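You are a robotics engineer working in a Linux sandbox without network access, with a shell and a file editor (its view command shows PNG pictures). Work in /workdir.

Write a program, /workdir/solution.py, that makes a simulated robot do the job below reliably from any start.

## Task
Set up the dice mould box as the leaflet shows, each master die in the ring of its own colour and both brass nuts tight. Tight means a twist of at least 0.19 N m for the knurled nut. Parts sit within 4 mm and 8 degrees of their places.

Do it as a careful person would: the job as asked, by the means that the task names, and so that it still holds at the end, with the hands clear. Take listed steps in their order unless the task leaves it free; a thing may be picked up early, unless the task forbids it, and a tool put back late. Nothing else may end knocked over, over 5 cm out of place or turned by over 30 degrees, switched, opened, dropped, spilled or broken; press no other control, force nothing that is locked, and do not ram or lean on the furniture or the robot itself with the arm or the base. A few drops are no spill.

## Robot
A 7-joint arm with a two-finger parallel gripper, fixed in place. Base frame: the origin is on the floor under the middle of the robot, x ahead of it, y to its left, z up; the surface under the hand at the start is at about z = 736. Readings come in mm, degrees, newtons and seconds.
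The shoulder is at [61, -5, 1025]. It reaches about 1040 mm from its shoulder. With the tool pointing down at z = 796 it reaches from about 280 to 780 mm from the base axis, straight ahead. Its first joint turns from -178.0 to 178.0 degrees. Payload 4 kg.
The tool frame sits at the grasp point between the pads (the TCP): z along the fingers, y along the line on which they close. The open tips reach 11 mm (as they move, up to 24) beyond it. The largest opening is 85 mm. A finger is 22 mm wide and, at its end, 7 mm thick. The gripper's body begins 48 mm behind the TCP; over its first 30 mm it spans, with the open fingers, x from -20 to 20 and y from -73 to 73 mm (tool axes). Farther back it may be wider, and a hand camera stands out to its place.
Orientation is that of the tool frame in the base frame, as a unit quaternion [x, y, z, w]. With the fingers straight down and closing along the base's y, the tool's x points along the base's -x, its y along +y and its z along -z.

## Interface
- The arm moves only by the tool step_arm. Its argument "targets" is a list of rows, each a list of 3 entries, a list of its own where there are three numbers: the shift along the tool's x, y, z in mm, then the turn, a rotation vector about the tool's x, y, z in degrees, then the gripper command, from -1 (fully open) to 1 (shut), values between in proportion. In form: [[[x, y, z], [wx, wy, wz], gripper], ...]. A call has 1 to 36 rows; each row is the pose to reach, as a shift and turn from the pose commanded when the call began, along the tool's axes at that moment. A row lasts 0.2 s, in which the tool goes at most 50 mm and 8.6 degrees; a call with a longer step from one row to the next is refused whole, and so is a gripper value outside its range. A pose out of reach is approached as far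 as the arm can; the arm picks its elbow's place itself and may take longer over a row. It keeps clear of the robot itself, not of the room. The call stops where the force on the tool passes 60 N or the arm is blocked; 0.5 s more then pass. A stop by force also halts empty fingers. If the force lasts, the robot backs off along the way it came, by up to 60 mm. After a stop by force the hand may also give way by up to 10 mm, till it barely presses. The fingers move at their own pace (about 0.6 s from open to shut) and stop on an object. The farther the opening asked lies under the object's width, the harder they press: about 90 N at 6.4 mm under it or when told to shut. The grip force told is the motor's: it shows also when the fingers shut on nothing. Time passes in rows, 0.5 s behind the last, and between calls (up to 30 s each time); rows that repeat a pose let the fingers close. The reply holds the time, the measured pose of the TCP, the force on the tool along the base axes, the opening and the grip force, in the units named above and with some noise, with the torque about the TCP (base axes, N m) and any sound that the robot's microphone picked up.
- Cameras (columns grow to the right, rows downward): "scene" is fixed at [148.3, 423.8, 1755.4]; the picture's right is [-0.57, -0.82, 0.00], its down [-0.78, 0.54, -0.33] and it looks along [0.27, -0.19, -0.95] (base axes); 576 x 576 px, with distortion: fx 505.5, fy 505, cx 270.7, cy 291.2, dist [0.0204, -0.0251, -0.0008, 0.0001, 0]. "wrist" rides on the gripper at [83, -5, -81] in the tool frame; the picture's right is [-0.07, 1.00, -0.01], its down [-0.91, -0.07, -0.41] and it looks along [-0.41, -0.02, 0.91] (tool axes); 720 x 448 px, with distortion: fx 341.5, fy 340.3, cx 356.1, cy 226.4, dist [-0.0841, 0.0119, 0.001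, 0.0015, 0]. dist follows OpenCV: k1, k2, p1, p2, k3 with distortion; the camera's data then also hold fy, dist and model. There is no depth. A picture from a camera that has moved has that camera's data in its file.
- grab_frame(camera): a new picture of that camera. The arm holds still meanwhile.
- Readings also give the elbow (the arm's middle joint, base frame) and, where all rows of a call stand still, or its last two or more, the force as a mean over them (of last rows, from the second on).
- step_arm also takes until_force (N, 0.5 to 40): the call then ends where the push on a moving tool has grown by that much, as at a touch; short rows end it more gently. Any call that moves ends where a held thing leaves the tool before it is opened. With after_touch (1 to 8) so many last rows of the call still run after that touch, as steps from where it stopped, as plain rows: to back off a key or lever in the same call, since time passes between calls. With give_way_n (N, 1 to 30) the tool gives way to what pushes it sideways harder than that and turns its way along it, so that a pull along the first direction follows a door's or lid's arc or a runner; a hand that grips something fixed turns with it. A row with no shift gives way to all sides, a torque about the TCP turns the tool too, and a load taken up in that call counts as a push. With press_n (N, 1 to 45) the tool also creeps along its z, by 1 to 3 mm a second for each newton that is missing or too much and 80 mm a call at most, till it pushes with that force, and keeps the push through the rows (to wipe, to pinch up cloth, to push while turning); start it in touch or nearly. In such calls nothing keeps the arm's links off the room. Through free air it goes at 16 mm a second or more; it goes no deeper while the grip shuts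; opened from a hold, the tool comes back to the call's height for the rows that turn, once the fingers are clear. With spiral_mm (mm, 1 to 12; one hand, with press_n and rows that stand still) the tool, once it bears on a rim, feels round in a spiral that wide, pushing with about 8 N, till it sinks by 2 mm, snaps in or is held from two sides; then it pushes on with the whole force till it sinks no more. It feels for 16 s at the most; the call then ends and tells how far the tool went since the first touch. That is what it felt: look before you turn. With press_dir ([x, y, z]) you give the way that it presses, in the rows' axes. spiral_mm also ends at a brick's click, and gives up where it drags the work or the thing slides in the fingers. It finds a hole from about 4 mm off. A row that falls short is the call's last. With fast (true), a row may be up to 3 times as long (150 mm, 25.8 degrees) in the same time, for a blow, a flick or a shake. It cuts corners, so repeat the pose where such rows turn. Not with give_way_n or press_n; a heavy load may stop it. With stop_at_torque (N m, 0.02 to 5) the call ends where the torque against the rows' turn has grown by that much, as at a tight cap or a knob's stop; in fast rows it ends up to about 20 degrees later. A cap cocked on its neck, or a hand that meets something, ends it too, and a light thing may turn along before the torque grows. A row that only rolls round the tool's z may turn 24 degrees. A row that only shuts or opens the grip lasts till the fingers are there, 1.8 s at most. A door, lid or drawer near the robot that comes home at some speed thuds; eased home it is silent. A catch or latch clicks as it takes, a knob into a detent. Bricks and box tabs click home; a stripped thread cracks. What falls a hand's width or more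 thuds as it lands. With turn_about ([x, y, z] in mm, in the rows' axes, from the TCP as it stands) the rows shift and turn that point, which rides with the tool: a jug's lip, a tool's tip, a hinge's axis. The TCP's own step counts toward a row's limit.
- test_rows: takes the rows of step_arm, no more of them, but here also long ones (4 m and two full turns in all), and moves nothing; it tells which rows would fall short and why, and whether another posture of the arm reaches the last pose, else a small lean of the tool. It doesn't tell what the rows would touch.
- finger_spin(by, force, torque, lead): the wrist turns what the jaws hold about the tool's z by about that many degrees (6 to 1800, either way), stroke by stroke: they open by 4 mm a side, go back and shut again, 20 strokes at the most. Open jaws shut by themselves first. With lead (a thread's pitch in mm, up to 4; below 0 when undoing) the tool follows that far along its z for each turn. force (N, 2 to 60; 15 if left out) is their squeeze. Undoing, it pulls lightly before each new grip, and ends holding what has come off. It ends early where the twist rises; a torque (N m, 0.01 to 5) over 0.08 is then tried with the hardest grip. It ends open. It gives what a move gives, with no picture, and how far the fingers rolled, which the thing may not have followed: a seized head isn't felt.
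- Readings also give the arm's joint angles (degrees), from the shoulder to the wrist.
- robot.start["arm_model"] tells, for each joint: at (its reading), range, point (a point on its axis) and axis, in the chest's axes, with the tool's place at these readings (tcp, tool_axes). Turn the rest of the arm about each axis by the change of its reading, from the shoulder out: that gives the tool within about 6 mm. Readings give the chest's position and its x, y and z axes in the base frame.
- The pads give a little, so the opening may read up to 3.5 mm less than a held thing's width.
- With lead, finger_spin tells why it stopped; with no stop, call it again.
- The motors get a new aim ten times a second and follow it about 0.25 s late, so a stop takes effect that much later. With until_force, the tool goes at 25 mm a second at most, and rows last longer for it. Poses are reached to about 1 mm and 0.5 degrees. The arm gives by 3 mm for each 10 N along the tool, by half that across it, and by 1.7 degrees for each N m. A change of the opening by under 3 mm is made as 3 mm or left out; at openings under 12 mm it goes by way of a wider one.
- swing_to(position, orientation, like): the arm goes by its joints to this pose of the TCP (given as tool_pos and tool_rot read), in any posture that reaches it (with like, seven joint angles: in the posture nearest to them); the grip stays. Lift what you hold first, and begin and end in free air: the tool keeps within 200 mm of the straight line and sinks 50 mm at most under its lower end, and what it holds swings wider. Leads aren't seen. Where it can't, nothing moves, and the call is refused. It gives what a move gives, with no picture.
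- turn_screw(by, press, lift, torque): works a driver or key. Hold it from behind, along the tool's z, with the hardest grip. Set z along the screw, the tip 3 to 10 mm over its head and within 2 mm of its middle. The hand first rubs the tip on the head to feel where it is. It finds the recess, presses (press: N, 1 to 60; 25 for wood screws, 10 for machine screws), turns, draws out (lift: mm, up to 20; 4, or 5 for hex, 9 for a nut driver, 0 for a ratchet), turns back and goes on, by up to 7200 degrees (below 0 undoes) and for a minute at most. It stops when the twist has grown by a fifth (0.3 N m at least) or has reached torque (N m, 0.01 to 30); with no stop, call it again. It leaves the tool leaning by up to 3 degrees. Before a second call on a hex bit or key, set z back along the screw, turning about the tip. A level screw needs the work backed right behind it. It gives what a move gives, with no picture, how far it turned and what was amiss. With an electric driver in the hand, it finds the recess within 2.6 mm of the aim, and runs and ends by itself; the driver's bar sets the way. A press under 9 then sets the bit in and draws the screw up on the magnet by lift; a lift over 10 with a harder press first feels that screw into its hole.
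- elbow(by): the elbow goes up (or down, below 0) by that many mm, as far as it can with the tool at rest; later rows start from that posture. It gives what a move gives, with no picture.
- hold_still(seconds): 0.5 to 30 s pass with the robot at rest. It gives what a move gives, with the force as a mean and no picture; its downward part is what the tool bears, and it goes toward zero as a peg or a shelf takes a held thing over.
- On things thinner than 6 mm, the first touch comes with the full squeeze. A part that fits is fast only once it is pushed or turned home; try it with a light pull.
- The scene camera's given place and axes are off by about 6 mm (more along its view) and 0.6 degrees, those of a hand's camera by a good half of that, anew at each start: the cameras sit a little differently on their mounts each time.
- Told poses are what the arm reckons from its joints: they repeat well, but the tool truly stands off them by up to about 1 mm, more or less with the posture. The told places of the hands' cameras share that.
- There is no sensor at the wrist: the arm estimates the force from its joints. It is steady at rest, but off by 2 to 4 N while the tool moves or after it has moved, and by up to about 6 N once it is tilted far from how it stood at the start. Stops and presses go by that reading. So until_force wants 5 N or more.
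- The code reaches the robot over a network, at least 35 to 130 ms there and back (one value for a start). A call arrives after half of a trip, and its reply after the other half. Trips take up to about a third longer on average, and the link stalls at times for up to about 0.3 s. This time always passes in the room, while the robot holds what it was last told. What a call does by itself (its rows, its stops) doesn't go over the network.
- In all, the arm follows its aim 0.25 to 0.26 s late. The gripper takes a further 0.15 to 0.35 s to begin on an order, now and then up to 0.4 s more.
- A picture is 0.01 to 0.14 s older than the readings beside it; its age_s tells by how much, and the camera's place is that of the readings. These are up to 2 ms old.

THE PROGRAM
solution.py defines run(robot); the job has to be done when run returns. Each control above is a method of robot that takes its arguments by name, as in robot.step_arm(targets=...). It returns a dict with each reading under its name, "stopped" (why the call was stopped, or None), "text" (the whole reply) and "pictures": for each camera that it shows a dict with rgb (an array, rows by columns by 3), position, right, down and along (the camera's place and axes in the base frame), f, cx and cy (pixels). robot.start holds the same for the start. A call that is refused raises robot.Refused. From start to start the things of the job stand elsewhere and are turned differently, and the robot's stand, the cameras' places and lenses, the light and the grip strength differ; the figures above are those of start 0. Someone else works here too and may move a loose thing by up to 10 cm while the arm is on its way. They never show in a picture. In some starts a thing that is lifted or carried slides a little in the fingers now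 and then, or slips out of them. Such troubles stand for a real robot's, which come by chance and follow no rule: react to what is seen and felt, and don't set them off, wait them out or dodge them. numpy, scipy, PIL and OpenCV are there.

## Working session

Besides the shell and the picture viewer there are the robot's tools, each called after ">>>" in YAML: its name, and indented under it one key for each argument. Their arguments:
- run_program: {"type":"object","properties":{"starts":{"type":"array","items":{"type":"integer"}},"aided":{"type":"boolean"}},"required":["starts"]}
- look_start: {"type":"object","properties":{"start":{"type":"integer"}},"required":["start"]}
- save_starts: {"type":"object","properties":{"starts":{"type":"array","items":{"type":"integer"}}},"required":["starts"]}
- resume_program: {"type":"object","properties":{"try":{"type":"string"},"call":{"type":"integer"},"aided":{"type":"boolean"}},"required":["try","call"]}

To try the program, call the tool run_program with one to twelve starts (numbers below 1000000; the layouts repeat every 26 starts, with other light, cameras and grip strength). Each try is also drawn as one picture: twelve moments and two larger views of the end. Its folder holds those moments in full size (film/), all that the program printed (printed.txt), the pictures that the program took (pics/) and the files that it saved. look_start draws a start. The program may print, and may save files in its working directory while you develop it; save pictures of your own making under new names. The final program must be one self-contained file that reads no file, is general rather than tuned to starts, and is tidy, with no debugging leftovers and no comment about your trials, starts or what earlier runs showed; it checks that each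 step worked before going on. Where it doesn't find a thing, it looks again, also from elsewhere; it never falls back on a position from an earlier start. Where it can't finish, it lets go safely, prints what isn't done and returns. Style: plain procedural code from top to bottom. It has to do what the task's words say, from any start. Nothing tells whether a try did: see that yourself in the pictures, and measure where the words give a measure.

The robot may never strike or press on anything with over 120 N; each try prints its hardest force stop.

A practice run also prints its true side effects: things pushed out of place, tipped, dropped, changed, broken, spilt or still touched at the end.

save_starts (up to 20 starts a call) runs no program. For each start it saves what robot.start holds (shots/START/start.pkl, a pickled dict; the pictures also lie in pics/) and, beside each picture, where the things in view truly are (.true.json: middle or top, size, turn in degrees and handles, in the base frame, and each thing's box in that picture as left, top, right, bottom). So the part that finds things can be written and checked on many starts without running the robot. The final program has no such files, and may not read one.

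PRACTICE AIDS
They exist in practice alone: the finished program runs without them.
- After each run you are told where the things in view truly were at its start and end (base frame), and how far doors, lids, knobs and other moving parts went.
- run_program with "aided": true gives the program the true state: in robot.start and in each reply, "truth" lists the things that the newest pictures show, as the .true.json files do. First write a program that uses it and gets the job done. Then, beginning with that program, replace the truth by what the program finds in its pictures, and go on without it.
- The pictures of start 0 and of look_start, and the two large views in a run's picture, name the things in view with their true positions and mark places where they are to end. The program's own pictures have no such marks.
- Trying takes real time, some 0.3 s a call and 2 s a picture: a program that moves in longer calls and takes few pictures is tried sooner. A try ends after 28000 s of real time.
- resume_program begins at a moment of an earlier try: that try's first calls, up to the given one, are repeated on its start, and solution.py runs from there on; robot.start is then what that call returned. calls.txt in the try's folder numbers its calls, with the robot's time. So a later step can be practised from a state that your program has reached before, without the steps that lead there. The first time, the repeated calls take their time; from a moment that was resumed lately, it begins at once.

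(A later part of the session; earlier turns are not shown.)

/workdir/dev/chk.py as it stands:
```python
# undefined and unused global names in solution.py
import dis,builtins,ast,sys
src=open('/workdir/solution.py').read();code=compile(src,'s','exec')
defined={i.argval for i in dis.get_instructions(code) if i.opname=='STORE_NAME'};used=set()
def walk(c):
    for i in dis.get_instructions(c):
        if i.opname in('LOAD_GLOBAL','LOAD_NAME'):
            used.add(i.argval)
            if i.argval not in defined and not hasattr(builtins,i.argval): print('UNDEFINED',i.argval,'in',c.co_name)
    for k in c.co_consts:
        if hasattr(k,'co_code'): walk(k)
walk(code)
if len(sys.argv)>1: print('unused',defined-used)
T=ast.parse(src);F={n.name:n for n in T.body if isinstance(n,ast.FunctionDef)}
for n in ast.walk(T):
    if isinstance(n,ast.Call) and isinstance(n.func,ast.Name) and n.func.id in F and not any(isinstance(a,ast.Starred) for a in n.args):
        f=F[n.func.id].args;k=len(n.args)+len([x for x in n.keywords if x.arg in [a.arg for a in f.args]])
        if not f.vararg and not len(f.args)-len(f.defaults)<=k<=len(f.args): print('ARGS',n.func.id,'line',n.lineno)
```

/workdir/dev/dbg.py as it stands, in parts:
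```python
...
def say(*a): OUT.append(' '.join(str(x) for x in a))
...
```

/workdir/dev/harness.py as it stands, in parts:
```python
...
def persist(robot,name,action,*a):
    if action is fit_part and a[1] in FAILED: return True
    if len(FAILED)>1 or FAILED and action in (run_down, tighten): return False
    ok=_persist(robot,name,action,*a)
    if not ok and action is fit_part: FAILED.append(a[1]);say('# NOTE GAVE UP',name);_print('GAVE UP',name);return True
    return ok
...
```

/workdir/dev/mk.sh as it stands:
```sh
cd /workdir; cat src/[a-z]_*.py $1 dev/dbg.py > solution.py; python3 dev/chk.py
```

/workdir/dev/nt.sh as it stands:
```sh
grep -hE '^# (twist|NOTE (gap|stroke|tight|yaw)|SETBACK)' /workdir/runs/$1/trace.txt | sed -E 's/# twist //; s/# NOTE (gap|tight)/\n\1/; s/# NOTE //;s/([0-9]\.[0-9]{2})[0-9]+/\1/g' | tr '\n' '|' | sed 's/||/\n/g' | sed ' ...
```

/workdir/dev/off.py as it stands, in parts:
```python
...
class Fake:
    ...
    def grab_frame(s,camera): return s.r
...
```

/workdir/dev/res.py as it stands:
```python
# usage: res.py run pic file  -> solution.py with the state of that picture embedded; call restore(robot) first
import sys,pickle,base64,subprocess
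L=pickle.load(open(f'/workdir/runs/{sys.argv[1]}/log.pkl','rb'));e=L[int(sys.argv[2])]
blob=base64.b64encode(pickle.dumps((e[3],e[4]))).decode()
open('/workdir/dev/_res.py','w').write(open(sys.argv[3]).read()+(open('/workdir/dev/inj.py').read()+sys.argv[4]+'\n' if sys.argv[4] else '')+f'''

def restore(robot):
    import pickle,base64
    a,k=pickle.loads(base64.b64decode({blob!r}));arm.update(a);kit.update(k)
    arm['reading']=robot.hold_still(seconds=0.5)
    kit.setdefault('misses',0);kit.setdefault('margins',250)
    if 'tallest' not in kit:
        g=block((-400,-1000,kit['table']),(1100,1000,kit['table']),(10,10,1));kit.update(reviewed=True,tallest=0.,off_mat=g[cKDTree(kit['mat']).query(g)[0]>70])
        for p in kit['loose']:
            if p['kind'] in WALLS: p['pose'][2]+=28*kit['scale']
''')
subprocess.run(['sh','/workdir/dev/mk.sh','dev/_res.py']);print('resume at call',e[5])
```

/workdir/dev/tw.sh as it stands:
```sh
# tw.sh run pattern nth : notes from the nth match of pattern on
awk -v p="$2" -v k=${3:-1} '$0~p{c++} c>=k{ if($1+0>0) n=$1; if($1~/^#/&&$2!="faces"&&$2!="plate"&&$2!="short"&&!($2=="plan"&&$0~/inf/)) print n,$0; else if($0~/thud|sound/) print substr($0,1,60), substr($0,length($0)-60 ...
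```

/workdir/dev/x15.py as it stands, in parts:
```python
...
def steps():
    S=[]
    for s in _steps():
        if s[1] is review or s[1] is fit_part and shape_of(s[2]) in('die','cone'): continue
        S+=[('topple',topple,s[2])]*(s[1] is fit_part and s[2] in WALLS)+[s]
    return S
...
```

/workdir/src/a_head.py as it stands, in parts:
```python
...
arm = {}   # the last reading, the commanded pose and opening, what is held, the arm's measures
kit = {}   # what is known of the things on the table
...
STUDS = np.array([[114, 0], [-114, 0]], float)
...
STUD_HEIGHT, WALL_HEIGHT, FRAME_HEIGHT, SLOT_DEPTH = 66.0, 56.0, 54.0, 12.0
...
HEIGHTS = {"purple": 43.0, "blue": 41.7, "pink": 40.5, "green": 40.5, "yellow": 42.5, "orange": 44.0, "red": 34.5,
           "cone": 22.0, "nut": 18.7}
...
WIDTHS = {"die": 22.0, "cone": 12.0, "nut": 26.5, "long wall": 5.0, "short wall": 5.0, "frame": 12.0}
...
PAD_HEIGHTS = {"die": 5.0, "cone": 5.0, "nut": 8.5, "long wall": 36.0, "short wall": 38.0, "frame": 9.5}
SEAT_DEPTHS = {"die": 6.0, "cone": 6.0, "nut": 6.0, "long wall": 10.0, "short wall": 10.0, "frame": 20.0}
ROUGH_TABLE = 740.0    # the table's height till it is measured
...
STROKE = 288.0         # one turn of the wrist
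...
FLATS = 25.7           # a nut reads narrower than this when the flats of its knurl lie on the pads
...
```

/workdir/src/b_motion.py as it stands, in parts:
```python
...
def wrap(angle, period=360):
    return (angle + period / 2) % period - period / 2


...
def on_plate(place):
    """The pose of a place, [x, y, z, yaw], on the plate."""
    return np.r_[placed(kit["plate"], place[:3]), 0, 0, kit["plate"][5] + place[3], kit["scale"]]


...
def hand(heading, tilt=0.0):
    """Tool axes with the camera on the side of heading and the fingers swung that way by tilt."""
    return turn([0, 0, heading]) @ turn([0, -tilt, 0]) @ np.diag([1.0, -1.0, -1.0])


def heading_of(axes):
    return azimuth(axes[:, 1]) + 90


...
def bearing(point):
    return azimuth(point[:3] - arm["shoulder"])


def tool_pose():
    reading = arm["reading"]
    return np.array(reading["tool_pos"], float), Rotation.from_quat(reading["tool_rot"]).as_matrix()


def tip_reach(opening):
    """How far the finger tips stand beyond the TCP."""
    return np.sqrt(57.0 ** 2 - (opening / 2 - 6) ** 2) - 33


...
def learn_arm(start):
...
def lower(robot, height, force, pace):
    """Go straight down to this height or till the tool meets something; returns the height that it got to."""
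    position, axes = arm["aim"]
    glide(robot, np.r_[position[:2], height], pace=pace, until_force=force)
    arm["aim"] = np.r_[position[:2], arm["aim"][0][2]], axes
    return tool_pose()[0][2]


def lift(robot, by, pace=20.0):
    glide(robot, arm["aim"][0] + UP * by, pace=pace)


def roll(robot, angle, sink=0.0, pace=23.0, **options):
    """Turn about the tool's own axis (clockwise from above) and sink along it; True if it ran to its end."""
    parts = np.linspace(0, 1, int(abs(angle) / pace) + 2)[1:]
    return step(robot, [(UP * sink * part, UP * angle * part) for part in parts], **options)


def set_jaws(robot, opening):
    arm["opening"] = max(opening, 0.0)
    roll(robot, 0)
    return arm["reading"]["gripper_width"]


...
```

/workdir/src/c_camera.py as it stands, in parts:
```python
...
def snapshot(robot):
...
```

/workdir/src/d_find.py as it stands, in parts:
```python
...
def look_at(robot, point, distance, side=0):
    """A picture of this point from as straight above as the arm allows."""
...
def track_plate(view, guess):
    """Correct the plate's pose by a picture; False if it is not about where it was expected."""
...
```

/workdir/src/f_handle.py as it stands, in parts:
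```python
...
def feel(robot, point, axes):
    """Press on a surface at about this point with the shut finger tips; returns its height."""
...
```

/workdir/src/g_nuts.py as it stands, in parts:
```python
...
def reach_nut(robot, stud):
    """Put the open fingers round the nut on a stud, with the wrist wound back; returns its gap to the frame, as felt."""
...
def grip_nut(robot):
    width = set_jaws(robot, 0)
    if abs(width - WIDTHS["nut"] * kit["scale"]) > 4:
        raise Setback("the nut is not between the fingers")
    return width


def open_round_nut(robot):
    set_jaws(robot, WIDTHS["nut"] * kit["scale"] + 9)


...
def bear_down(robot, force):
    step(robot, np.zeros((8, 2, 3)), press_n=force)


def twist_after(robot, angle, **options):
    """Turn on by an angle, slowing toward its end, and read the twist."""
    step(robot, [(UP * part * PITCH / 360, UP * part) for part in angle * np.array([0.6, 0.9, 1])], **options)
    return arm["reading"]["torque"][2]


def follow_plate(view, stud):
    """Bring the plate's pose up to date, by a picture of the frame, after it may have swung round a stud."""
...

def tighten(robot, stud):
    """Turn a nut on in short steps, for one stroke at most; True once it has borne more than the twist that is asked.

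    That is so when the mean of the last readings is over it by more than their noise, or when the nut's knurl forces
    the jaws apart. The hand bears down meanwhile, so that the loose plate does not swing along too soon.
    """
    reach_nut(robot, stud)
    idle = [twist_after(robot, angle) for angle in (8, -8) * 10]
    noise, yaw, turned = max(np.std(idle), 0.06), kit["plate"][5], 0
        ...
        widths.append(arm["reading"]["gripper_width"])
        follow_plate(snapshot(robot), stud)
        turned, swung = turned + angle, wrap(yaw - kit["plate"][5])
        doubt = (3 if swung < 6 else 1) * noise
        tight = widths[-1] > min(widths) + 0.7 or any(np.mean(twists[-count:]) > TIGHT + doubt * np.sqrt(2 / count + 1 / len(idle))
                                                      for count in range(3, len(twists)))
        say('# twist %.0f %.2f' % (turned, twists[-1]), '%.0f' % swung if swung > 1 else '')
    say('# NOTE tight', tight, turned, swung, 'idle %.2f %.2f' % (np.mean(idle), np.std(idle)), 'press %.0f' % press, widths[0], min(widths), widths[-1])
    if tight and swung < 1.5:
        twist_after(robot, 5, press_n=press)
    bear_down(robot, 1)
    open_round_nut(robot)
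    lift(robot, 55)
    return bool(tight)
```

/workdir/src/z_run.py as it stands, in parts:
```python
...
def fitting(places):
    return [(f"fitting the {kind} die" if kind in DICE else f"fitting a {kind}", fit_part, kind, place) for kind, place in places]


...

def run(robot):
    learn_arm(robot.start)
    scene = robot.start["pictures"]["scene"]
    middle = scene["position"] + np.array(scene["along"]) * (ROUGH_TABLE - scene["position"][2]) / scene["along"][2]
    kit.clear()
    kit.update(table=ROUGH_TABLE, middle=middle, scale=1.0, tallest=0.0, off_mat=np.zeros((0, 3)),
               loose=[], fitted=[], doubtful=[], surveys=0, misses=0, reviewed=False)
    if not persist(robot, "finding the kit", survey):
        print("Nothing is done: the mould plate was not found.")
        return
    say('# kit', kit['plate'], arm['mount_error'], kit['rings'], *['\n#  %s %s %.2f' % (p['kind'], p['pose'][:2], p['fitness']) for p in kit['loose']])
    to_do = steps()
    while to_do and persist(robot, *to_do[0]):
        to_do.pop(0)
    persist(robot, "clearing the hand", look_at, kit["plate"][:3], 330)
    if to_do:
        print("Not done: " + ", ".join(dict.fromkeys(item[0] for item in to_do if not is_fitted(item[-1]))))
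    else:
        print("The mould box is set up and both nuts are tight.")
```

```bash
cd /workdir; python3 - <<'E'
s=open('src/g_nuts.py').read();t=s[s.index('def tighten'):]
t=t.replace("""    if tight and swung < 1.5:
        twist_after(robot, 5, press_n=press)
""","""    for i in range(30 if tight else 0):
        if turned>STROKE+15: tight=False;break
        tw=twist_after(robot, 3, press_n=press)-np.mean(idle);turned+=3
        follow_plate(snapshot(robot), stud);swung=wrap(yaw - kit["plate"][5])
        say('# twist %.0f %.2f' % (turned, tw), 's%.0f' % swung if swung > 1 else '', 'w%.1f'%arm["reading"]["gripper_width"])
        if swung>10 or tw>1.3: break
""")
open('dev/x16.py','w').write(t+'''
def run(robot):
    restore(robot);S=steps()[-4:]
    for s in S+S[-2:-1]:
        persist(robot,*s)
ATTEMPTS=5
''')
E
python3 dev/res.py 035_start201 53 dev/x16.py ""; grep -h "NOTE tight" runs/036_start201/trace.txt runs/037_start201/trace.txt | cut -c1-100; grep -h "grip_nut" runs/035_start104/trace.txt | head -2 | cut -c1-200
```

```text
resume at call 269
244 step_ work_nut/grip_nut/set_jaws/roll  t 472.4 p 594.6 149.6 841.7 h 159.6 -0.1 0.0 F 0.8 -1.0 1.0 T 0.31 0.19 0.13 w 25.2 76.8
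248 step_ work_nut/run_down/wind_back/grip_nut/set_jaws/roll  t 484.6 p 594.3 149.3 840.7 h 159.6 -0.1 0.1 F 0.5 -1.5 1.8 T 0.17 -0.01 -0.07 w 25.2 77.1
```

>>> resume_program:
  try: "035_start201"
  call: 269
  aided: true

```text
start 201: the program ran to its end; ended at 1667 s after 856 calls; force stops 0; side effects: none; picture: runs/042_start201/film.png
truly, at the start (base frame, mm): mould plate middle [547.0, 211.0, 773.0], turned -77.0 degrees; four-sided master die middle [483.0, 509.0, 751.0], turned 76.0 degrees; six-sided master die middle [465.0, 397.0, 755.0], turned -52.0 degrees; eight-sided master die middle [606.0, 472.0, 754.0], turned 10.0 degrees; ten-sided master die middle [419.0, 445.0, 754.0], turned -140.0 degrees; percentile master die middle [749.0, 503.0, 754.0], turned -52.0 degrees; twelve-sided master die middle [414.0, 189.0, 754.0], turned 152.0 degrees; twenty-sided master die middle [385.0, 102.0, 754.0], turned -155.0 degrees; register cone middle [624.0, 542.0, 745.0], turned -158.0 degrees; register cone middle [790.0, 228.0, 745.0], turned 38.0 degrees; register cone middle [590.0, 431.0, 745.0], turned -152.0 degrees; register cone middle [543.0, 443.0, 745.0], turned -95.0 degrees; short mould wall middle [535.0, -76.0, 764.0], turned -85.0 degrees; short mould wall middle [574.0, -73.0, 764.0], turned -85.0 degrees; long mould wall middle [613.0, -69.0, 764.0], turned -85.0 degrees; long mould wall middle [652.0, -65.0, 764.0], turned -85.0 degrees
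truly, at the end (base frame, mm): mould plate middle [549.0, 211.0, 773.0], turned -77.0 degrees; four-sided master die middle [483.0, 509.0, 751.0], turned 76.0 degrees; six-sided master die middle [465.0, 397.0, 755.0], turned -52.0 degrees; eight-sided master die middle [606.0, 472.0, 754.0], turned 10.0 degrees; ten-sided master die middle [419.0, 445.0, 754.0], turned -140.0 degrees; percentile master die middle [749.0, 503.0, 754.0], turned -52.0 degrees; twelve-sided master die middle [414.0, 189.0, 754.0], turned 152.0 degrees; twenty-sided master die middle [385.0, 102.0, 754.0], turned -155.0 degrees; register cone middle [624.0, 542.0, 745.0], turned -158.0 degrees; register cone middle [790.0, 228.0, 745.0], turned 38.0 degrees; register cone middle [590.0, 431.0, 745.0], turned -152.0 degrees; register cone middle [543.0, 443.0, 745.0], turned -95.0 degrees; short mould wall middle [531.0, 294.0, 768.0], turned 13.0 degrees; short mould wall middle [567.0, 130.0, 768.0], turned 13.0 degrees; long mould wall middle [501.0, 201.0, 768.0], turned 102.0 degrees; long mould wall middle [596.0, 222.0, 768.0], turned 103.0 degrees
real 1649
```

```bash
cd /workdir; sh dev/nt.sh 042_start201 1500 | grep -v "stroke\|SETBACK" | sed -E 's/\|([0-9]+)(-?\.[0-9]+)/ \1:\2/g; s/ +w2/w/g'
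```

```text
gap.67 frame-.10
gap.57 frame-.00
gap.57 frame.10 17:.01 25:.03 33:-.10 41:-.11 49:-.15 57:-.15 65:-.10 73:.15 81:-.06 89:.10 97:-.08 105:-.07 113:.02 121:.00 129:-.22 137:.11 145:.09 153:.07 161:.10 169:-.03 177:.05 185:.01 193:.09 201:-.03 209:.13 217:.16 220:.16 223:.05 231:.28 234:-.04 237:.11 245:.28 248:.30 251:.55 254:.42 
tight True 254-.02 idle-.08.09 press 10 23.2 23.2 23.5 257:.45w3.5 260:.39w3.5 263:.59w3.5 266:.42w4.0 269:.30w4.0 272:.42w4.3 275:.36w4.3 278:.52w4.8 281:.36w4.8 284:.36w5.1 287:.37w5.1 290:.31w5.1 293:.21w5.1 296:.10w5.1 299:.06w4.8 302:.06w4.3 305:.00w4.3
gap-.03 frame-.10 8:.71 
tight True 8-.00 idle-.09.08 press 10 23.5 23.5 24.3 11:.37w4.3 14:.50w4.8 17:.49w4.8 20:.46w5.1 23:.24w5.1 26:.25w5.1 29:.16w5.1 32:-.03w4.8 35:.17w4.8 38:.13w4.3 41:-.12w4.0 44:.03w3.5 47:.35w3.2 50:.40w3.5 53:.61w3.5 56:.27w4.0 59:.41w4.3 62:.51w4.3 65:.51w4.8 68:.36w4.8 71:.20w4.8 74:.15w4.8 77:.16w4.8 80:.07w4.8 83:.20w4.8 86:.34w4.8 89:.27w4.8 92:.22w4.8 95:.21w4.8 98:.17w4.8
gap.27 frame.40 17:.18 25:.08 28:.17 31:.02 39:.13 47:.27 50:-.01 53:.26 56:.02 59:.11 67:.12 75:.02 83:-.01 91:.13 99:.07 107:.02 115:.07 123:.08 131:.06 139:.05 147:.27 150:.13 153:.15 156:.36 159:.20 162:.26 165:.18 168:.07 171:.10 179:.04 187:.02 195:.19 203:.16 206:.34 209:.18 212:.07 215:.09 223:.24 226:.24 229:.19 232:.00 240:.11 248:.51 251:.72 
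tight True 251.22 idle-.11.09 press 10 23.5 23.2 24.0 254:.50w4.3 257:.50w4.8 260:.46w4.8 263:.32w5.1 266:.20w5.1 269:.25w5.1 272:.09w5.1 275:.33w4.8 278:.07w4.8 281:-.01w4.3 284:.12w4.0 287:.07w3.5 290:.19w3.2 293:.49w3.5 296:.57w4.0 299:.50w4.3 302:.55w4.3 305:.41w4.8
gap.17 frame-.10 26:.55 29:.47 
tight True 29.13 idle-.11.10 press 10 23.5 23.5 24.3 32:.38w4.8 35:.31w4.8 38:.20w5.1 41:.29w5.1 44:.42w5.1 47:.20w5.1 50:.27w4.8 53:.12w4.8 56:.04w4.3 59:-.06w4.0 62:-.07w3.5 65:.18w3.2 68:.57w3.5 71:.86w4.0 74:.59w4.3 77:.72w4.3 80:.34w4.8 83:.55w4.8 86:.43w5.1 89:.15w5.1 92:.08w5.1 95:.14w4.8 98:-.08w4.8 101:.18w4.3 104:.06w4.0 107:-.00w3.5 110:.32w3.2 113:.65w3.2 116:.80w3.5 119:.68w4.0
gap.27 frame-.20 44:.67 
tight True 44.13 idle-.14.09 press 10 23.2 23.2 24.0 47:.56w4.3 50:.43w4.8 53:.39w4.8 56:.52w5.1 59:.42w5.1 62:.36w5.1 65:.23w5.1 68:.16w4.8 71:-.03w4.8 74:.06w4.3 77:-.10w4.0 80:-.02w3.5 83:.52w3.2 86:.56w3.5 89:.72w4.0 92:.63w4.3 95:.53w4.3 98:.48w4.8 101:.33w4.8 104:.26w5.1 107:.24w5.1 110:.38w4.8 113:.24w4.8 116:.22w4.8 119:.22w4.3 122:.19w4.0 125:.16w3.5 128:.19w3.5 131:.54w3.2 134:.26w3.2|
```

```bash
cd /workdir; cat > dev/x17.py <<'E'
def reach(robot,stud):
    track_plate(look_at(robot, on_plate([*0.7 * stud, 0, 0])[:3], 300), kit["plate"])
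    scale, top = kit["scale"], on_plate([*stud, STUD_HEIGHT - SEAT_DEPTHS["nut"] + HEIGHTS["nut"]-2, 0])[:3]
    axes = hand(bearing(top) + STROKE / 2)
    foot = feel(robot, top, axes) - HEIGHTS["nut"] * scale
    gap=foot-on_plate([0, 0, FRAME_HEIGHT, 0])[2];say('# NOTE gap %.2f'%gap)
    set_jaws(robot, WIDTHS["nut"] * scale + 11)
    lower(robot, foot + PAD_HEIGHTS["nut"] * scale + tip_reach(WIDTHS["nut"]), force=9, pace=4)
    return gap
def run(robot):
    learn_arm(robot.start)
    scene = robot.start["pictures"]["scene"]
    middle = scene["position"] + np.array(scene["along"]) * (ROUGH_TABLE - scene["position"][2]) / scene["along"][2]
    kit.update(table=ROUGH_TABLE, middle=middle, scale=1.0, tallest=0.0, off_mat=np.zeros((0, 3)),loose=[], fitted=[], doubtful=[], surveys=0, misses=0, reviewed=False)
    persist(robot, "finding the kit", survey)
    for stud in STUDS:
        p=on_plate([*stud,STUD_HEIGHT,0])[:3];say('# NOTE gap studtop %.2f'%(feel(robot,p,hand(bearing(p)))-p[2]))
        persist(robot,*fitting([("nut", [*stud, STUD_HEIGHT - SEAT_DEPTHS["nut"], 0])])[0])
        for k in range(7):
            gap=reach(robot,stud)
            if gap>1.5:
                for i in range(int((gap-0.7)/0.8)):
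                    grip_nut(robot);roll(robot,288,0.8);open_round_nut(robot);roll(robot,-288)
                lift(robot,55);continue
            idle=np.mean([twist_after(robot, angle) for angle in (8, -8) * 5]);turned=0
            while grip_nut(robot) > FLATS * kit["scale"] and turned < 45:
                open_round_nut(robot);roll(robot, 9);turned += 9
            press = arm["reading"]["grip_force"] / 4.5;bear_down(robot, press);T=[0,0];high=0
            while turned<285 and high<8 and T[-1]<1.2:
                a=3 if np.mean(T[-2:])>0.12 else 8;turned+=a
                T.append(twist_after(robot,a,press_n=press)-idle);high+=T[-1]>0.3
                say('# twist %.0f %.2f' % (turned, T[-1]),'w%.1f'%arm["reading"]["gripper_width"] if high else '')
            bear_down(robot,1);open_round_nut(robot);lift(robot,55)
            r=robot.r.grab_frame(camera='wrist');robot.n+=1;say('# NOTE yaw',[t for t in r['truth'] if 'nut' in str(t) or 'plate' in str(t)])
            if high>=8 or T[-1]>=1.2 or gap<-1.5: break
E
sh dev/mk.sh dev/x17.py
```

```text
(no output)
```

>>> run_program:
  starts: [401,407]
  aided: true

```text
start 401: the program ran to its end; ended at 994 s after 535 calls; force stops 0; side effects: none; picture: runs/043_start401/film.png
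truly, at the start (base frame, mm): mould plate middle [550.0, 77.0, 771.0], turned -77.0 degrees; four-sided master die middle [649.0, -74.0, 748.0], turned 110.0 degrees; six-sided master die middle [726.0, 261.0, 752.0], turned -12.0 degrees; eight-sided master die middle [550.0, 256.0, 751.0], turned 59.0 degrees; ten-sided master die middle [436.0, 336.0, 750.0], turned 142.0 degrees; percentile master die middle [414.0, 287.0, 750.0], turned -28.0 degrees; twelve-sided master die middle [502.0, 284.0, 751.0], turned 48.0 degrees; twenty-sided master die middle [658.0, 254.0, 751.0], turned 30.0 degrees; register cone middle [395.0, 142.0, 741.0], turned 71.0 degrees; register cone middle [823.0, 275.0, 741.0], turned -161.0 degrees; register cone middle [598.0, 284.0, 741.0], turned 43.0 degrees; register cone middle [695.0, 312.0, 741.0], turned 159.0 degrees; short mould wall middle [486.0, -196.0, 762.0], turned -95.0 degrees; short mould wall middle [526.0, -200.0, 762.0], turned -95.0 degrees; long mould wall middle [567.0, -204.0, 762.0], turned -95.0 degrees; long mould wall middle [607.0, -208.0, 762.0], turned -95.0 degrees
truly, at the end (base frame, mm): mould plate middle [576.0, 87.0, 771.0], turned -101.0 degrees; four-sided master die middle [649.0, -74.0, 748.0], turned 110.0 degrees; six-sided master die middle [726.0, 261.0, 752.0], turned -12.0 degrees; eight-sided master die middle [550.0, 256.0, 751.0], turned 59.0 degrees; ten-sided master die middle [436.0, 336.0, 750.0], turned 142.0 degrees; percentile master die middle [414.0, 287.0, 750.0], turned -28.0 degrees; twelve-sided master die middle [502.0, 284.0, 751.0], turned 48.0 degrees; twenty-sided master die middle [658.0, 254.0, 751.0], turned 30.0 degrees; register cone middle [395.0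, 142.0, 741.0], turned 71.0 degrees; register cone middle [823.0, 275.0, 741.0], turned -161.0 degrees; register cone middle [598.0, 284.0, 741.0], turned 43.0 degrees; register cone middle [695.0, 312.0, 741.0], turned 159.0 degrees; short mould wall middle [486.0, -196.0, 762.0], turned -95.0 degrees; short mould wall middle [526.0, -200.0, 762.0], turned -95.0 degrees; long mould wall middle [567.0, -204.0, 762.0], turned -95.0 degrees; long mould wall middle [607.0, -208.0, 762.0], turned -95.0 degrees
fitting a nut: it is not where it was seen
fitting a nut: it slipped out of the fingers
real 926

start 407: the program crashed; ended at 1444 s after 826 calls; force stops 0; side effects: mould nut0 on the floor; mould plate is still touched; picture: runs/043_start407/film.png
truly, at the start (base frame, mm): mould plate middle [572.0, 17.0, 779.0], turned -99.0 degrees; four-sided master die middle [634.0, 351.0, 756.0], turned -17.0 degrees; six-sided master die middle [593.0, 255.0, 760.0], turned -6.0 degrees; eight-sided master die middle [420.0, 221.0, 760.0], turned -144.0 degrees; ten-sided master die middle [530.0, 236.0, 759.0], turned -141.0 degrees; percentile master die middle [449.0, 486.0, 759.0], turned 7.0 degrees; twelve-sided master die middle [636.0, 474.0, 759.0], turned -136.0 degrees; twenty-sided master die middle [392.0, 359.0, 760.0], turned -20.0 degrees; register cone middle [831.0, 110.0, 750.0], turned 96.0 degrees; register cone middle [555.0, 366.0, 750.0], turned -54.0 degrees; register cone middle [559.0, 210.0, 750.0], turned 132.0 degrees; register cone middle [751.0, 262.0, 750.0], turned 23.0 degrees; short mould wall middle [518.0, -206.0, 770.0], turned -93.0 degrees; short mould wall middle [557.0, -208.0, 770.0], turned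 -93.0 degrees; long mould wall middle [596.0, -211.0, 770.0], turned -93.0 degrees; long mould wall middle [635.0, -213.0, 770.0], turned -93.0 degrees
truly, at the end (base frame, mm): mould plate middle [573.0, 17.0, 779.0], turned -101.0 degrees; four-sided master die middle [634.0, 351.0, 756.0], turned -17.0 degrees; six-sided master die middle [593.0, 255.0, 760.0], turned -6.0 degrees; eight-sided master die middle [420.0, 221.0, 760.0], turned -144.0 degrees; ten-sided master die middle [530.0, 236.0, 759.0], turned -141.0 degrees; percentile master die middle [449.0, 486.0, 759.0], turned 7.0 degrees; twelve-sided master die middle [636.0, 474.0, 759.0], turned -136.0 degrees; twenty-sided master die middle [392.0, 359.0, 760.0], turned -20.0 degrees; register cone middle [831.0, 110.0, 750.0], turned 96.0 degrees; register cone middle [555.0, 366.0, 750.0], turned -54.0 degrees; register cone middle [559.0, 210.0, 750.0], turned 132.0 degrees; register cone middle [751.0, 262.0, 750.0], turned 23.0 degrees; short mould wall middle [518.0, -206.0, 770.0], turned -93.0 degrees; short mould wall middle [557.0, -208.0, 770.0], turned -93.0 degrees; long mould wall middle [596.0, -211.0, 770.0], turned -93.0 degrees; long mould wall middle [635.0, -213.0, 770.0], turned -93.0 degrees
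fitting a nut: it slipped out of the fingers
fitting a nut: it slipped out of the fingers
fitting a nut: it was not found
fitting a nut: it was not found
fitting a nut: it was not found
fitting a nut: it was not found
fitting a nut: it was not found
fitting a nut: it was not found
fitting a nut: it was not found
fitting a nut: it was not found
fitting a nut: it was not found
fitting a nut: it was not found
fitting a nut: it was not found
fitting a nut: it was not found
fitting a nut: it was not found
fitting a nut: it was not found
fitting a nut: it was not found
fitting a nut: it was not found
fitting a nut: it was not found
fitting a nut: it was not found
fitting a nut: it was not found
fitting a nut: it was not found
fitting a nut: it was not found
fitting a nut: it was not found
real 1301
Traceback (most recent call last):
  File "solution.py", line 1852, in run
    try: job(Spy(robot))
         ~~~^^^^^^^^^^^^
  File "solution.py", line 1816, in run
    while grip_nut(robot) > FLATS * kit["scale"] and turned < 45:
          ~~~~~~~~^^^^^^^
  File "solution.py", line 1670, in grip_nut
    raise Setback("the nut is not between the fingers")
<run_path>.Setback: the nut is not between the fingers
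```

```bash
cd /workdir; for s in 401 407; do sh dev/nt.sh 043_start$s 1500 | grep -v "stroke" | sed -E 's/\|([0-9]+)(-?\.[0-9]+)/ \1:\2/g; s/ +w2/w/g; s/yaw \[.*//; s/\|# SETBACK.*//'; done; grep "NOTE yaw" runs/043_start401/trace.txt | tail -1 | cut -c1-900
```

```text
|gap studtop-.36
gap 5.82
gap 1.22 17:-.03 25:-.11 33:-.07 41:-.09 49:-.05 57:.03 65:-.09 73:-.06 81:-.07 89:-.04 97:-.01 105:.06 113:.06 121:.04 129:-.01 137:.01 145:.09 153:.04 161:.03 169:-.02 177:-.03 185:-.10 193:-.08 201:.03 209:.08 217:-.01 225:.04 233:-.01 241:-.05 249:-.06 257:.00 265:-.05 273:-.09 281:-.03 289:-.03|
gap.62 26:-.05 34:.04 42:.02 50:-.03 58:.03 66:.01 74:-.01 82:-.01 90:.14 98:.06 106:.01 114:.02 122:-.01 130:.07 138:.07 146:.12 154:.11 162:.12 170:.08 178:.04 186:.14 194:.18 197:.04 205:-.03 213:.01 221:.04 229:.04 237:.13 245:.19 248:.17 251:.22 254:.17 257:.05 265:-.03 273:.16 281:.20 284:.25 287:.29|
gap-.18 26:.12|34 1.18w4.8|37 1.14w4.8|40 1.07w4.8 43:.83w5.3|46 1.18w5.3 49:.98w5.3|52 1.10w5.5|55 1.06w5.5|
gap studtop -12.04
gap 6.22
gap 1.72
gap.82 35:-.01 43:.04 51:.05 59:.07 67:.04 75:-.02 83:.01 91:.04 99:.04 107:.01 115:.10 123:.09 131:.01 139:.14 147:.07 155:.07 163:.06 171:.02 179:.13 187:.04 195:.01 203:-.07 211:.03 219:-.03 227:.00 235:.11 243:.17 246:.04 254:-.06 262:.01 270:.06 278:.03 286:.14|
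gap.22 26:.15|34 1.20w4.4|37 1.20w4.8|40 1.44w4.8|

|gap studtop-.52
gap 4.41
gap 1.41 35:.03 43:.18 51:.11 54:-.05 62:-.09 70:-.04 78:-.01 86:-.03 94:-.01 102:.02 110:-.04 118:.06 126:.03 134:-.01 142:.08 150:-.08 158:.02 166:.17 174:.01 182:-.01 190:-.04 198:-.09 206:-.14 214:-.02 222:-.03 230:-.08 238:-.10 246:-.06 254:.01 262:.03 270:-.11 278:.06 286:.01|
gap.71 26:-.03 34:-.17 42:-.10 50:.16 58:.05 66:.02 74:-.09 82:-.12 90:-.08 98:-.11 106:.03 114:.00 122:-.05 130:-.04 138:.05 146:.17 154:.05 162:-.01 170:-.03 178:.11 186:.03 194:-.04 202:-.05 210:-.07 218:-.06 226:-.01 234:-.03 242:-.02 250:.02 258:.01 266:.08 274:-.04 282:.06 290:.01|
gap.21 26:.07 34:-.01 42:.06 50:.03 58:-.02 66:.03 74:.12 82:.19 85:.18 88:.20 91:.04 94:.01 102:.09 110:-.11 118:.01 126:.05 134:.06 142:-.04 150:.00 158:.15 166:.07 174:.03 182:.06 190:.11 198:.24 201:.20 204:.18 207:.17 210:.12 213:.68w3.1|216 1.12w3.7|219 1.59w3.9|
gap studtop-.22
gap -6.69|

# NOTE yaw [{'name': 'mould plate', 'centre': [576.0, 87.0, 771.0], 'size': [248.0, 132.0, 81.0], 'yaw': -101.0, 'tilt': 0, 'foot_top_z': [731.0, 812.0]}]
```

```bash
cd /workdir; sh dev/tw.sh 043_start407 "## +fitting a nut" 2 30; grep -n -B3 "SETBACK.*slipped" runs/043_start407/trace.txt | sed -E 's/ F .* w / w /' | cut -c1-220
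```

```text
 ## fitting a nut 507.0
320 # examine nut [850 355 740 0. 0. 0. 0] 1.2760912170855485
320 # plan nut 5 35 30 [ 391 -387 740] -79 [24 30. 0. ]
325 # locate nut [850 354 740 0. 0. 0. ] moved [-0 -0] fit [-0 -0]
330 # SETBACK fitting a nut it slipped out of the fingers
347 # examine nut [891 360 758 0. 180. 0. 0] 1.1485554406324774
347 # plan nut 9 35 -30 [ 391 -387 740] -49 [ 8 60. 0. ]
347 # plan nut 8 35 -39 [ 391 -387 740] -49 [23 40. 0. ]
358 swing rearrange/set_down t 623 p 408 -391 941 h ing left the tool; the commanded pose is now the measured one
358 # SETBACK fitting a nut it slipped out of the fingers
359 step_ let_go/set_jaws/roll t 625 p 408 -391 941 F 0 1 0 T -0 0 -0 w 22 0 heard: thud, thud
372 # examine yellow [419 220 740 0. 0. 0. 0] 1.0528439454471363
386 # SETBACK fitting a nut it was not found
402 # SETBACK fitting a nut it was not found
418 # SETBACK fitting a nut it was not found
443 # examine yellow None 0.55
443 # SETBACK fitting a nut it was not found
468 # examine yellow None 0.55
468 # SETBACK fitting a nut it was not found
484 # SETBACK fitting a nut it was not found
509 # examine yellow None 0.55
517 # examine yellow [ 507 -199 747 0. 72 90 0] 0.5786470773003318
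525 # examine yellow None 0.55
533 # examine yellow None 0.55
533 # SETBACK fitting a nut it was not found
549 # SETBACK fitting a nut it was not found
565 # SETBACK fitting a nut it was not found
581 # SETBACK fitting a nut it was not found
597 # SETBACK fitting a nut it was not found
613 # SETBACK fitting a nut it was not found
453-328 step_ rearrange/take/set_jaws/roll  t 552.3 p 845.7 353.9 768.4 h 24.3 30.0 0.2 w 23.9 43.6
454-329 step_ rearrange/take/lift  t 553.5 p 845.7 353.2 788.5 h 24.2 30.0 0.2 w 23.9 43.3
455-330 step_ rearrange/set_down  t 555.3 p 846.2 353.1 928.2 h 24.3 30.1 0.2 w 17.9 0.1 stopped in row 5: the held thing left the tool; the commanded pose is now the measured one
456:# SETBACK fitting a nut it slipped out of the fingers
--
485-356 step_ rearrange/take/lift  t 616.4 p 875.5 358.7 783.8 h 8.6 60.0 0.1 w 25.2 52.5
486-357 step_ rearrange/set_down  t 618.3 p 876.7 357.9 940.6 h 8.5 60.0 0.2 w 25.2 53.0
487-358 swing rearrange/set_down  t 623.7 p 408.7 -391.5 941.5 h -48.1 16.4 -0.2 w 17.9 0.0 heard: thud stopped: the held thing left the tool; the commanded pose is now the measured one
488:# SETBACK fitting a nut it slipped out of the fingers
```

```bash
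cd /workdir; for r in 036_start201 037_start201 038_start204 039_start204 040_start201 040_start300 040_start302; do echo == $r; sh dev/nt.sh $r 2500 | grep -v "SETBACK" | sed -E 's/\|([0-9]+)(-?\.[0-9]+)/ \1:\2/g; s/ +w2/w/g; s/yaw \[.*//; s/\|stroke//g' | awk '{ if (length($0)>230) print substr($0,1,22) " ... " substr($0,length($0)-190); else print }' | grep -v "^tight"; done
```

```text
== 036_start201

== 037_start201

== 038_start204
|gap 4.31 frame-.12 288 288 288 288 16|yaw 107.0 106.8
gap 4.51 frame-.42 288 288 288 288 74|yaw 106.0 106.7
gap 1.31 frame-.32 9:- ... 93:-.05 23.7 3.5 194:-.04 23.7 1.5 203:-.05 23.7 1.0 212:.02 23.7.0 221:.09 23.7.0 230:.01 23.7.0 239:.01 23.7.5 248:.00 23.7.5 257:.02 23.7-.5 266:-.05 23.7-.5 275:-.06 23.7.0 284:.06 23.7.0
gap.61 frame-.22 9:.09 ...  24.8 3.0 194:.01 24.8 1.0 203:.03 24.8 1.0 212:.07 24.8-.5 221:.03 24.8-.0 230:.02 24.8 1.0 239:.00 24.8 1.0 248:-.04 24.8-.5 257:.01 24.8-.5 266:-.03 24.8-.5 275:.03 24.8-.5 284:.10 24.8-.0
gap-.29 frame-.12 9:.0 ... 5 92:.10 25.2 16.5 93:.24 25.2 16.5 94:.26 25.2 16.5 95:.29 25.2 16.5 96:.23 25.2 16.5 97:.42 25.2 17.5 98:.35 25.2 17.0 99:.35 25.2 18.5 100:.25 25.2 18.5 101:.17 25.2 18.5 102:.41 25.2 19.0
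gap.61 frame.58 9:.11  ... 4.8 1.5 73:.02 24.8 3.5 74:.03 24.8 3.5 75:.01 24.8 3.5 76:.05 24.8 17.5 77:.03 24.8 17.5 78:.04 24.8 17.5 79:.06 24.8 17.5 80:.08 24.8 17.5 81:.09 24.8 17.5 82:.08 24.8 17.5 83:.10 24.8 22.0
gap.21 frame.68 9:.09  ... 5.2 3.5 73:.07 25.2 3.5 74:.06 25.2 3.5 75:.07 25.2 3.5 76:.06 25.2 17.5 77:.06 25.2 17.5 78:.05 25.2 17.5 79:.04 25.2 17.5 80:.04 25.2 17.5 81:.07 25.2 17.5 82:.10 25.2 17.5 83:.11 25.2 22.0
gap-.19 frame.58 9:.19 ... 0 74:-.03 25.2 4.0 75:.01 25.2 17.5 76:-.06 25.2 17.5 77:-.05 25.2 17.5 78:-.05 25.2 17.5 79:.03 25.2 17.5 80:.05 25.2 17.5 81:.06 25.2 17.5 82:.09 25.2 17.5 83:.04 25.2 17.5 84:.06 25.2 24.0
gap-.09 frame.48 9:.15 ... 3.5 75:.16 24.8 3.5 76:.14 24.8 17.5 77:.17 24.8 17.5 78:.07 24.8 17.5 79:.09 24.8 17.5 80:.13 24.8 17.5 81:-.01 24.8 17.5 82:.07 24.8 17.5 83:.08 24.8 17.5 84:.12 24.8 17.5 85:-.02 24.8 25.0
gap-.09 frame.18 9:.03 ... :.09 23.7 4.0 69:.15 23.7 4.0 70:.24 23.7 4.0 71:.09 23.7 4.5 72:.24 23.7 4.5 73:.18 23.7 5.0 74:.17 23.7 5.0 75:.13 23.2 4.5 76:.17 23.2 4.0 77:.02 23.2 4.0 78:.29 23.2 18.5 79:.17 23.2 21.5
gap.21 frame-.52 9:.11 23.7 9.0 10:.40 23.7 10.5 11:.45 23.7 11.0 12:.41 23.7 12.0
gap-.09 frame.18 9:.05 ... 7:.13 23.2 1.5 106:-.05 23.2-.5 115:.12 23.2 -3.0 124:.19 23.2 -3.0 127:.17 23.2 -5.5 130:.16 23.2 -3.0 133:-.12 23.2 -3.0 142:.03 23.2 -3.0 151:.50 23.2 3.5 152:.27 23.7 3.0 153:.43 23.7 4.0

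== 039_start204
|gap 4.88 frame-.42 285 285 285 285 285 
gap 1.08 frame-.32 260 
gap.08 frame-.12|yaw 106.0
gap 4.78 frame-.32 278 278 278 278 278 
gap 1.28 frame-.32 161 161 
gap.28 frame-.22|yaw 106.0
gap.28 frame-.22 35:.06 43:.13 51:.00 59:.14 67:.16 70:.30 1 73:.35 2 74:.29 2 75:.42 3
gap.18 frame-.22 17:.0 ... 08 136:-.07 144:.20 152:-.04 160:.11 168:.14 171:-.18 179:.16 187:.12 190:.04 198:.11 206:.17 209:.14 212:.32 1 215:.31 3 216:.35 3 217:.25 3 218:.30 3 219:.25 4 220:.37 4 221:.31 4 222:.46 4
gap.38 frame-.32 8:.32 5 9:.13 5 10:.46 6 11:.34 6
gap.28 frame-.72 8:.19 2 9:.37 3 10:.42 3 11:.33 3

== 040_start201
gap 5.96 frame.10 286 286 286 286 286 286 
gap 1.76 frame.10 215 215 
gap.56 frame.20
gap 6.36 frame.10 262 262 262 262 262 262 262 
gap 1.66 frame.10 199 199 
gap.26 frame.30
gap.56 frame.30 35:.09 ... 08 115:.09 123:.07 131:-.08 139:-.04 147:.04 155:.11 163:.08 171:.04 179:.06 187:-.05 195:.15 203:.07 211:.29 214:.12 217:.32 220:.43 223:.38 226:-.04 229:.27 237:.22 240:.33 243:.33 246:.43 
gap.46 frame.30 53:.13 61:.01 69:.07 77:.45 80:.13 83:.17 86:.23 89:.11 92:.25 95:.05 98:.01 106:.01 114:.29 117:.34 120:.36 123:.47 

== 040_start300
gap 5.72 frame-.25 274 274 274 274 274 274 
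gap 1.32 frame-.05 148 148 
gap.52 frame-.05
gap 5.92 frame-.35 284 284 284 284 284 284 
gap 1.22 frame-.05 266 
gap.82 frame-.15 144 
gap.02 frame-.05
gap.32 frame-.15 26:.0 ... 86:.05 194:.03 202:.04 210:.09 218:.12 226:.19 229:.18 232:.20 235:.18 238:.17 241:.22 244:.25 247:.27 250:.18 253:.16 256:.34 259:.18 262:.21 265:.33 268:.30 271:.30 274:.33 277:.39 280:.46 
gap.12 frame.05 17:.27 20:.29 23:.25 26:.43 29:.44 

== 040_start302
gap 5.96 frame-.18 286 286 286 286 286 286 
gap 1.46 frame-.38 170 170 
gap-.04 frame-.08
gap 6.06 frame-.28 250 250 250 250 250 250 250 
gap 1.36 frame-.28 154 154 
gap.56 frame-.18
gap.16 frame-.18 35:.09 43:.08 51:.07 59:.12 67:-.00 75:.06 83:.14 91:.20 94:.24 97:.24 100:.43 103:.17 106:.38 109:.24 112:.35 115:.38 
gap.16 frame.02 26:.02 34:.02 42:.04 50:-.01 58:.06 66:.03 74:.19 82:.45 85:.36 88:.55 
```

```bash
cd /workdir; cat > dev/x18.py <<'E'
def H(): return wrap(heading_of(tool_pose()[1])-bearing(tool_pose()[0]))
def rel(): return heading_of(tool_pose()[1])-kit['plate'][5]
def creep(robot,stud,left,limit,idle,most=4):
    press = arm["reading"]["grip_force"] / 4.5;bear_down(robot, press);T=[0,0];high=0;w0=arm["reading"]["gripper_width"];yaw=kit['plate'][5];first=None
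    while H()>limit and high<most and T[-1]<1.2:
        a=3 if np.mean(T[-2:])>0.15 or left is not None and left<30 else 8;before=rel()
        T.append(twist_after(robot,a,press_n=press)-idle);w=arm["reading"]["gripper_width"];w0=min(w,w0)
        if T[-1]>0.2 or high: follow_plate(snapshot(robot),stud)
        sw=wrap(yaw-kit['plate'][5])
        if left is not None: left-=a
        hit=T[-1]>0.6 or w>w0+0.7 or sw>3
        if hit and first is None: first=before
        high+=hit
        say('# twist %.0f %.2f' % (H() if left is None else left, T[-1]),'w%.1f'%w if w>w0 else '','s%.0f'%sw if sw>1 else '')
    bear_down(robot,1);open_round_nut(robot)
    return first
def zero(robot): return np.mean([twist_after(robot, angle) for angle in (8, -8) * 6])
def seat(robot,stud):
    persist(robot,'down',run_down,stud)
    for k in range(4):
        reach_nut(robot,stud);idle=zero(robot)
        for i in range(5):
            if grip_nut(robot) <= FLATS * kit["scale"]: break
            open_round_nut(robot);roll(robot, 9)
        h=creep(robot,stud,None,-135,idle,1);lift(robot,55)
        if h is not None: return h
def align(robot,h,lo):
    d=(rel()-h)%45
    while H()-d>lo+45: d+=45
    roll(robot,d)
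def back(robot,stud,h,n):
    reach_nut(robot,stud);align(robot,h,-125)
    for i in range(n):
        w=grip_nut(robot)
        if i==0: bear_down(robot,15);roll(robot,-45,pace=8,press_n=15);bear_down(robot,1)
        roll(robot,-225+45*(i==0),-.6);say('# NOTE stroke back',w,arm["reading"]["gripper_width"]);open_round_nut(robot);roll(robot,225)
    lift(robot,55)
def forth(robot,stud,h,n):
    reach_nut(robot,stud);idle=zero(robot);align(robot,h,100)
    for i in range(n,0,-1):
        w=grip_nut(robot);h0=H();say('# NOTE stroke',w)
        if i>2: roll(robot,225,.6);open_round_nut(robot);roll(robot,-225)
        elif i==2: creep(robot,stud,450,h0-220,idle);roll(robot,-225)
        else: creep(robot,stud,226,-150,idle,12)
    lift(robot,55)
def run(robot):
    restore(robot);A,B=STUDS
    hb=seat(robot,B);back(robot,B,hb,4);ha=seat(robot,A);forth(robot,B,hb,4);back(robot,A,ha,1);forth(robot,A,ha,1)
    for s in STUDS: reach_nut(robot,s);lift(robot,55)
ATTEMPTS=5
E
cat > dev/n2.sh <<'E'
sh /workdir/dev/nt.sh $1 2500 | grep -v "SETBACK" | sed -E 's/\|(-?[0-9]+) ?(-?1?\.[0-9]+)/ \1:\2/g; s/ +w2/w/g; s/ +s([0-9])/s\1/g; s/yaw \[.*//; s/\|stroke//g' | awk -v n=${2:-400} '{ if (length($0)>n+40) print substr($0,1,22) " ... " substr($0,length($0)-n); else print }'
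E
python3 dev/res.py 035_start104 47 dev/x18.py ""
```

```text
resume at call 239
```

>>> resume_program:
  try: "035_start104"
  call: 239
  aided: true

```text
start 104: the program crashed; ended at 1107 s after 374 calls; force stops 0; side effects: mould plate is still touched; mould nut1 was turned back after it was tightened; picture: runs/044_start104/film.png
truly, at the start (base frame, mm): mould plate middle [489.0, 135.0, 776.0], turned 8.0 degrees; four-sided master die middle [554.0, 571.0, 753.0], turned -100.0 degrees; six-sided master die middle [359.0, 445.0, 757.0], turned 152.0 degrees; eight-sided master die middle [537.0, 638.0, 756.0], turned -30.0 degrees; ten-sided master die middle [340.0, 527.0, 756.0], turned -93.0 degrees; percentile master die middle [663.0, 478.0, 756.0], turned -70.0 degrees; twelve-sided master die middle [316.0, 360.0, 756.0], turned 20.0 degrees; twenty-sided master die middle [620.0, 536.0, 757.0], turned -162.0 degrees; register cone middle [299.0, 445.0, 747.0], turned -60.0 degrees; register cone middle [487.0, 388.0, 747.0], turned 69.0 degrees; register cone middle [489.0, 499.0, 747.0], turned 55.0 degrees; register cone middle [689.0, 445.0, 747.0], turned -21.0 degrees; short mould wall middle [539.0, -76.0, 766.0], turned -83.0 degrees; short mould wall middle [578.0, -72.0, 766.0], turned -83.0 degrees; long mould wall middle [617.0, -67.0, 766.0], turned -83.0 degrees; long mould wall middle [656.0, -63.0, 766.0], turned -83.0 degrees
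truly, at the end (base frame, mm): mould plate middle [487.0, 128.0, 776.0], turned 4.0 degrees; four-sided master die middle [554.0, 571.0, 753.0], turned -100.0 degrees; six-sided master die middle [359.0, 445.0, 757.0], turned 152.0 degrees; eight-sided master die middle [537.0, 638.0, 756.0], turned -30.0 degrees; ten-sided master die middle [340.0, 527.0, 756.0], turned -93.0 degrees; percentile master die middle [663.0, 478.0, 756.0], turned -70.0 degrees; twelve-sided master die middle [316.0, 360.0, 756.0], turned 20.0 degrees; twenty-sided master die middle [620.0, 536.0, 757.0], turned -162.0 degrees; register cone middle [299.0, 445.0, 747.0], turned -60.0 degrees; register cone middle [487.0, 388.0, 747.0], turned 69.0 degrees; register cone middle [489.0, 499.0, 747.0], turned 55.0 degrees; register cone middle [689.0, 445.0, 747.0], turned -21.0 degrees; short mould wall middle [572.0, 135.0, 770.0], turned 94.0 degrees; long mould wall middle [491.0, 79.0, 770.0], turned 4.0 degrees; long mould wall middle [483.0, 178.0, 770.0], turned 4.0 degrees; clamp frame middle [486.0, 128.0, 806.0], turned -176.0 degrees
real 760
Traceback (most recent call last):
  File "solution.py", line 1878, in run
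    try: job(Spy(robot))
         ~~~^^^^^^^^^^^^
  File "solution.py", line 1838, in run
    hb=seat(robot,B);back(robot,B,hb,4);ha=seat(robot,A);forth(robot,B,hb,4);back(robot,A,ha,1);forth(robot,A,ha,1)
                                           ~~~~^^^^^^^^^
  File "solution.py", line 1813, in seat
    if grip_nut(robot) <= FLATS * kit["scale"]: break
       ~~~~~~~~^^^^^^^
  File "solution.py", line 1670, in grip_nut
    raise Setback("the nut is not between the fingers")
<run_path>.Setback: the nut is not between the fingers
```

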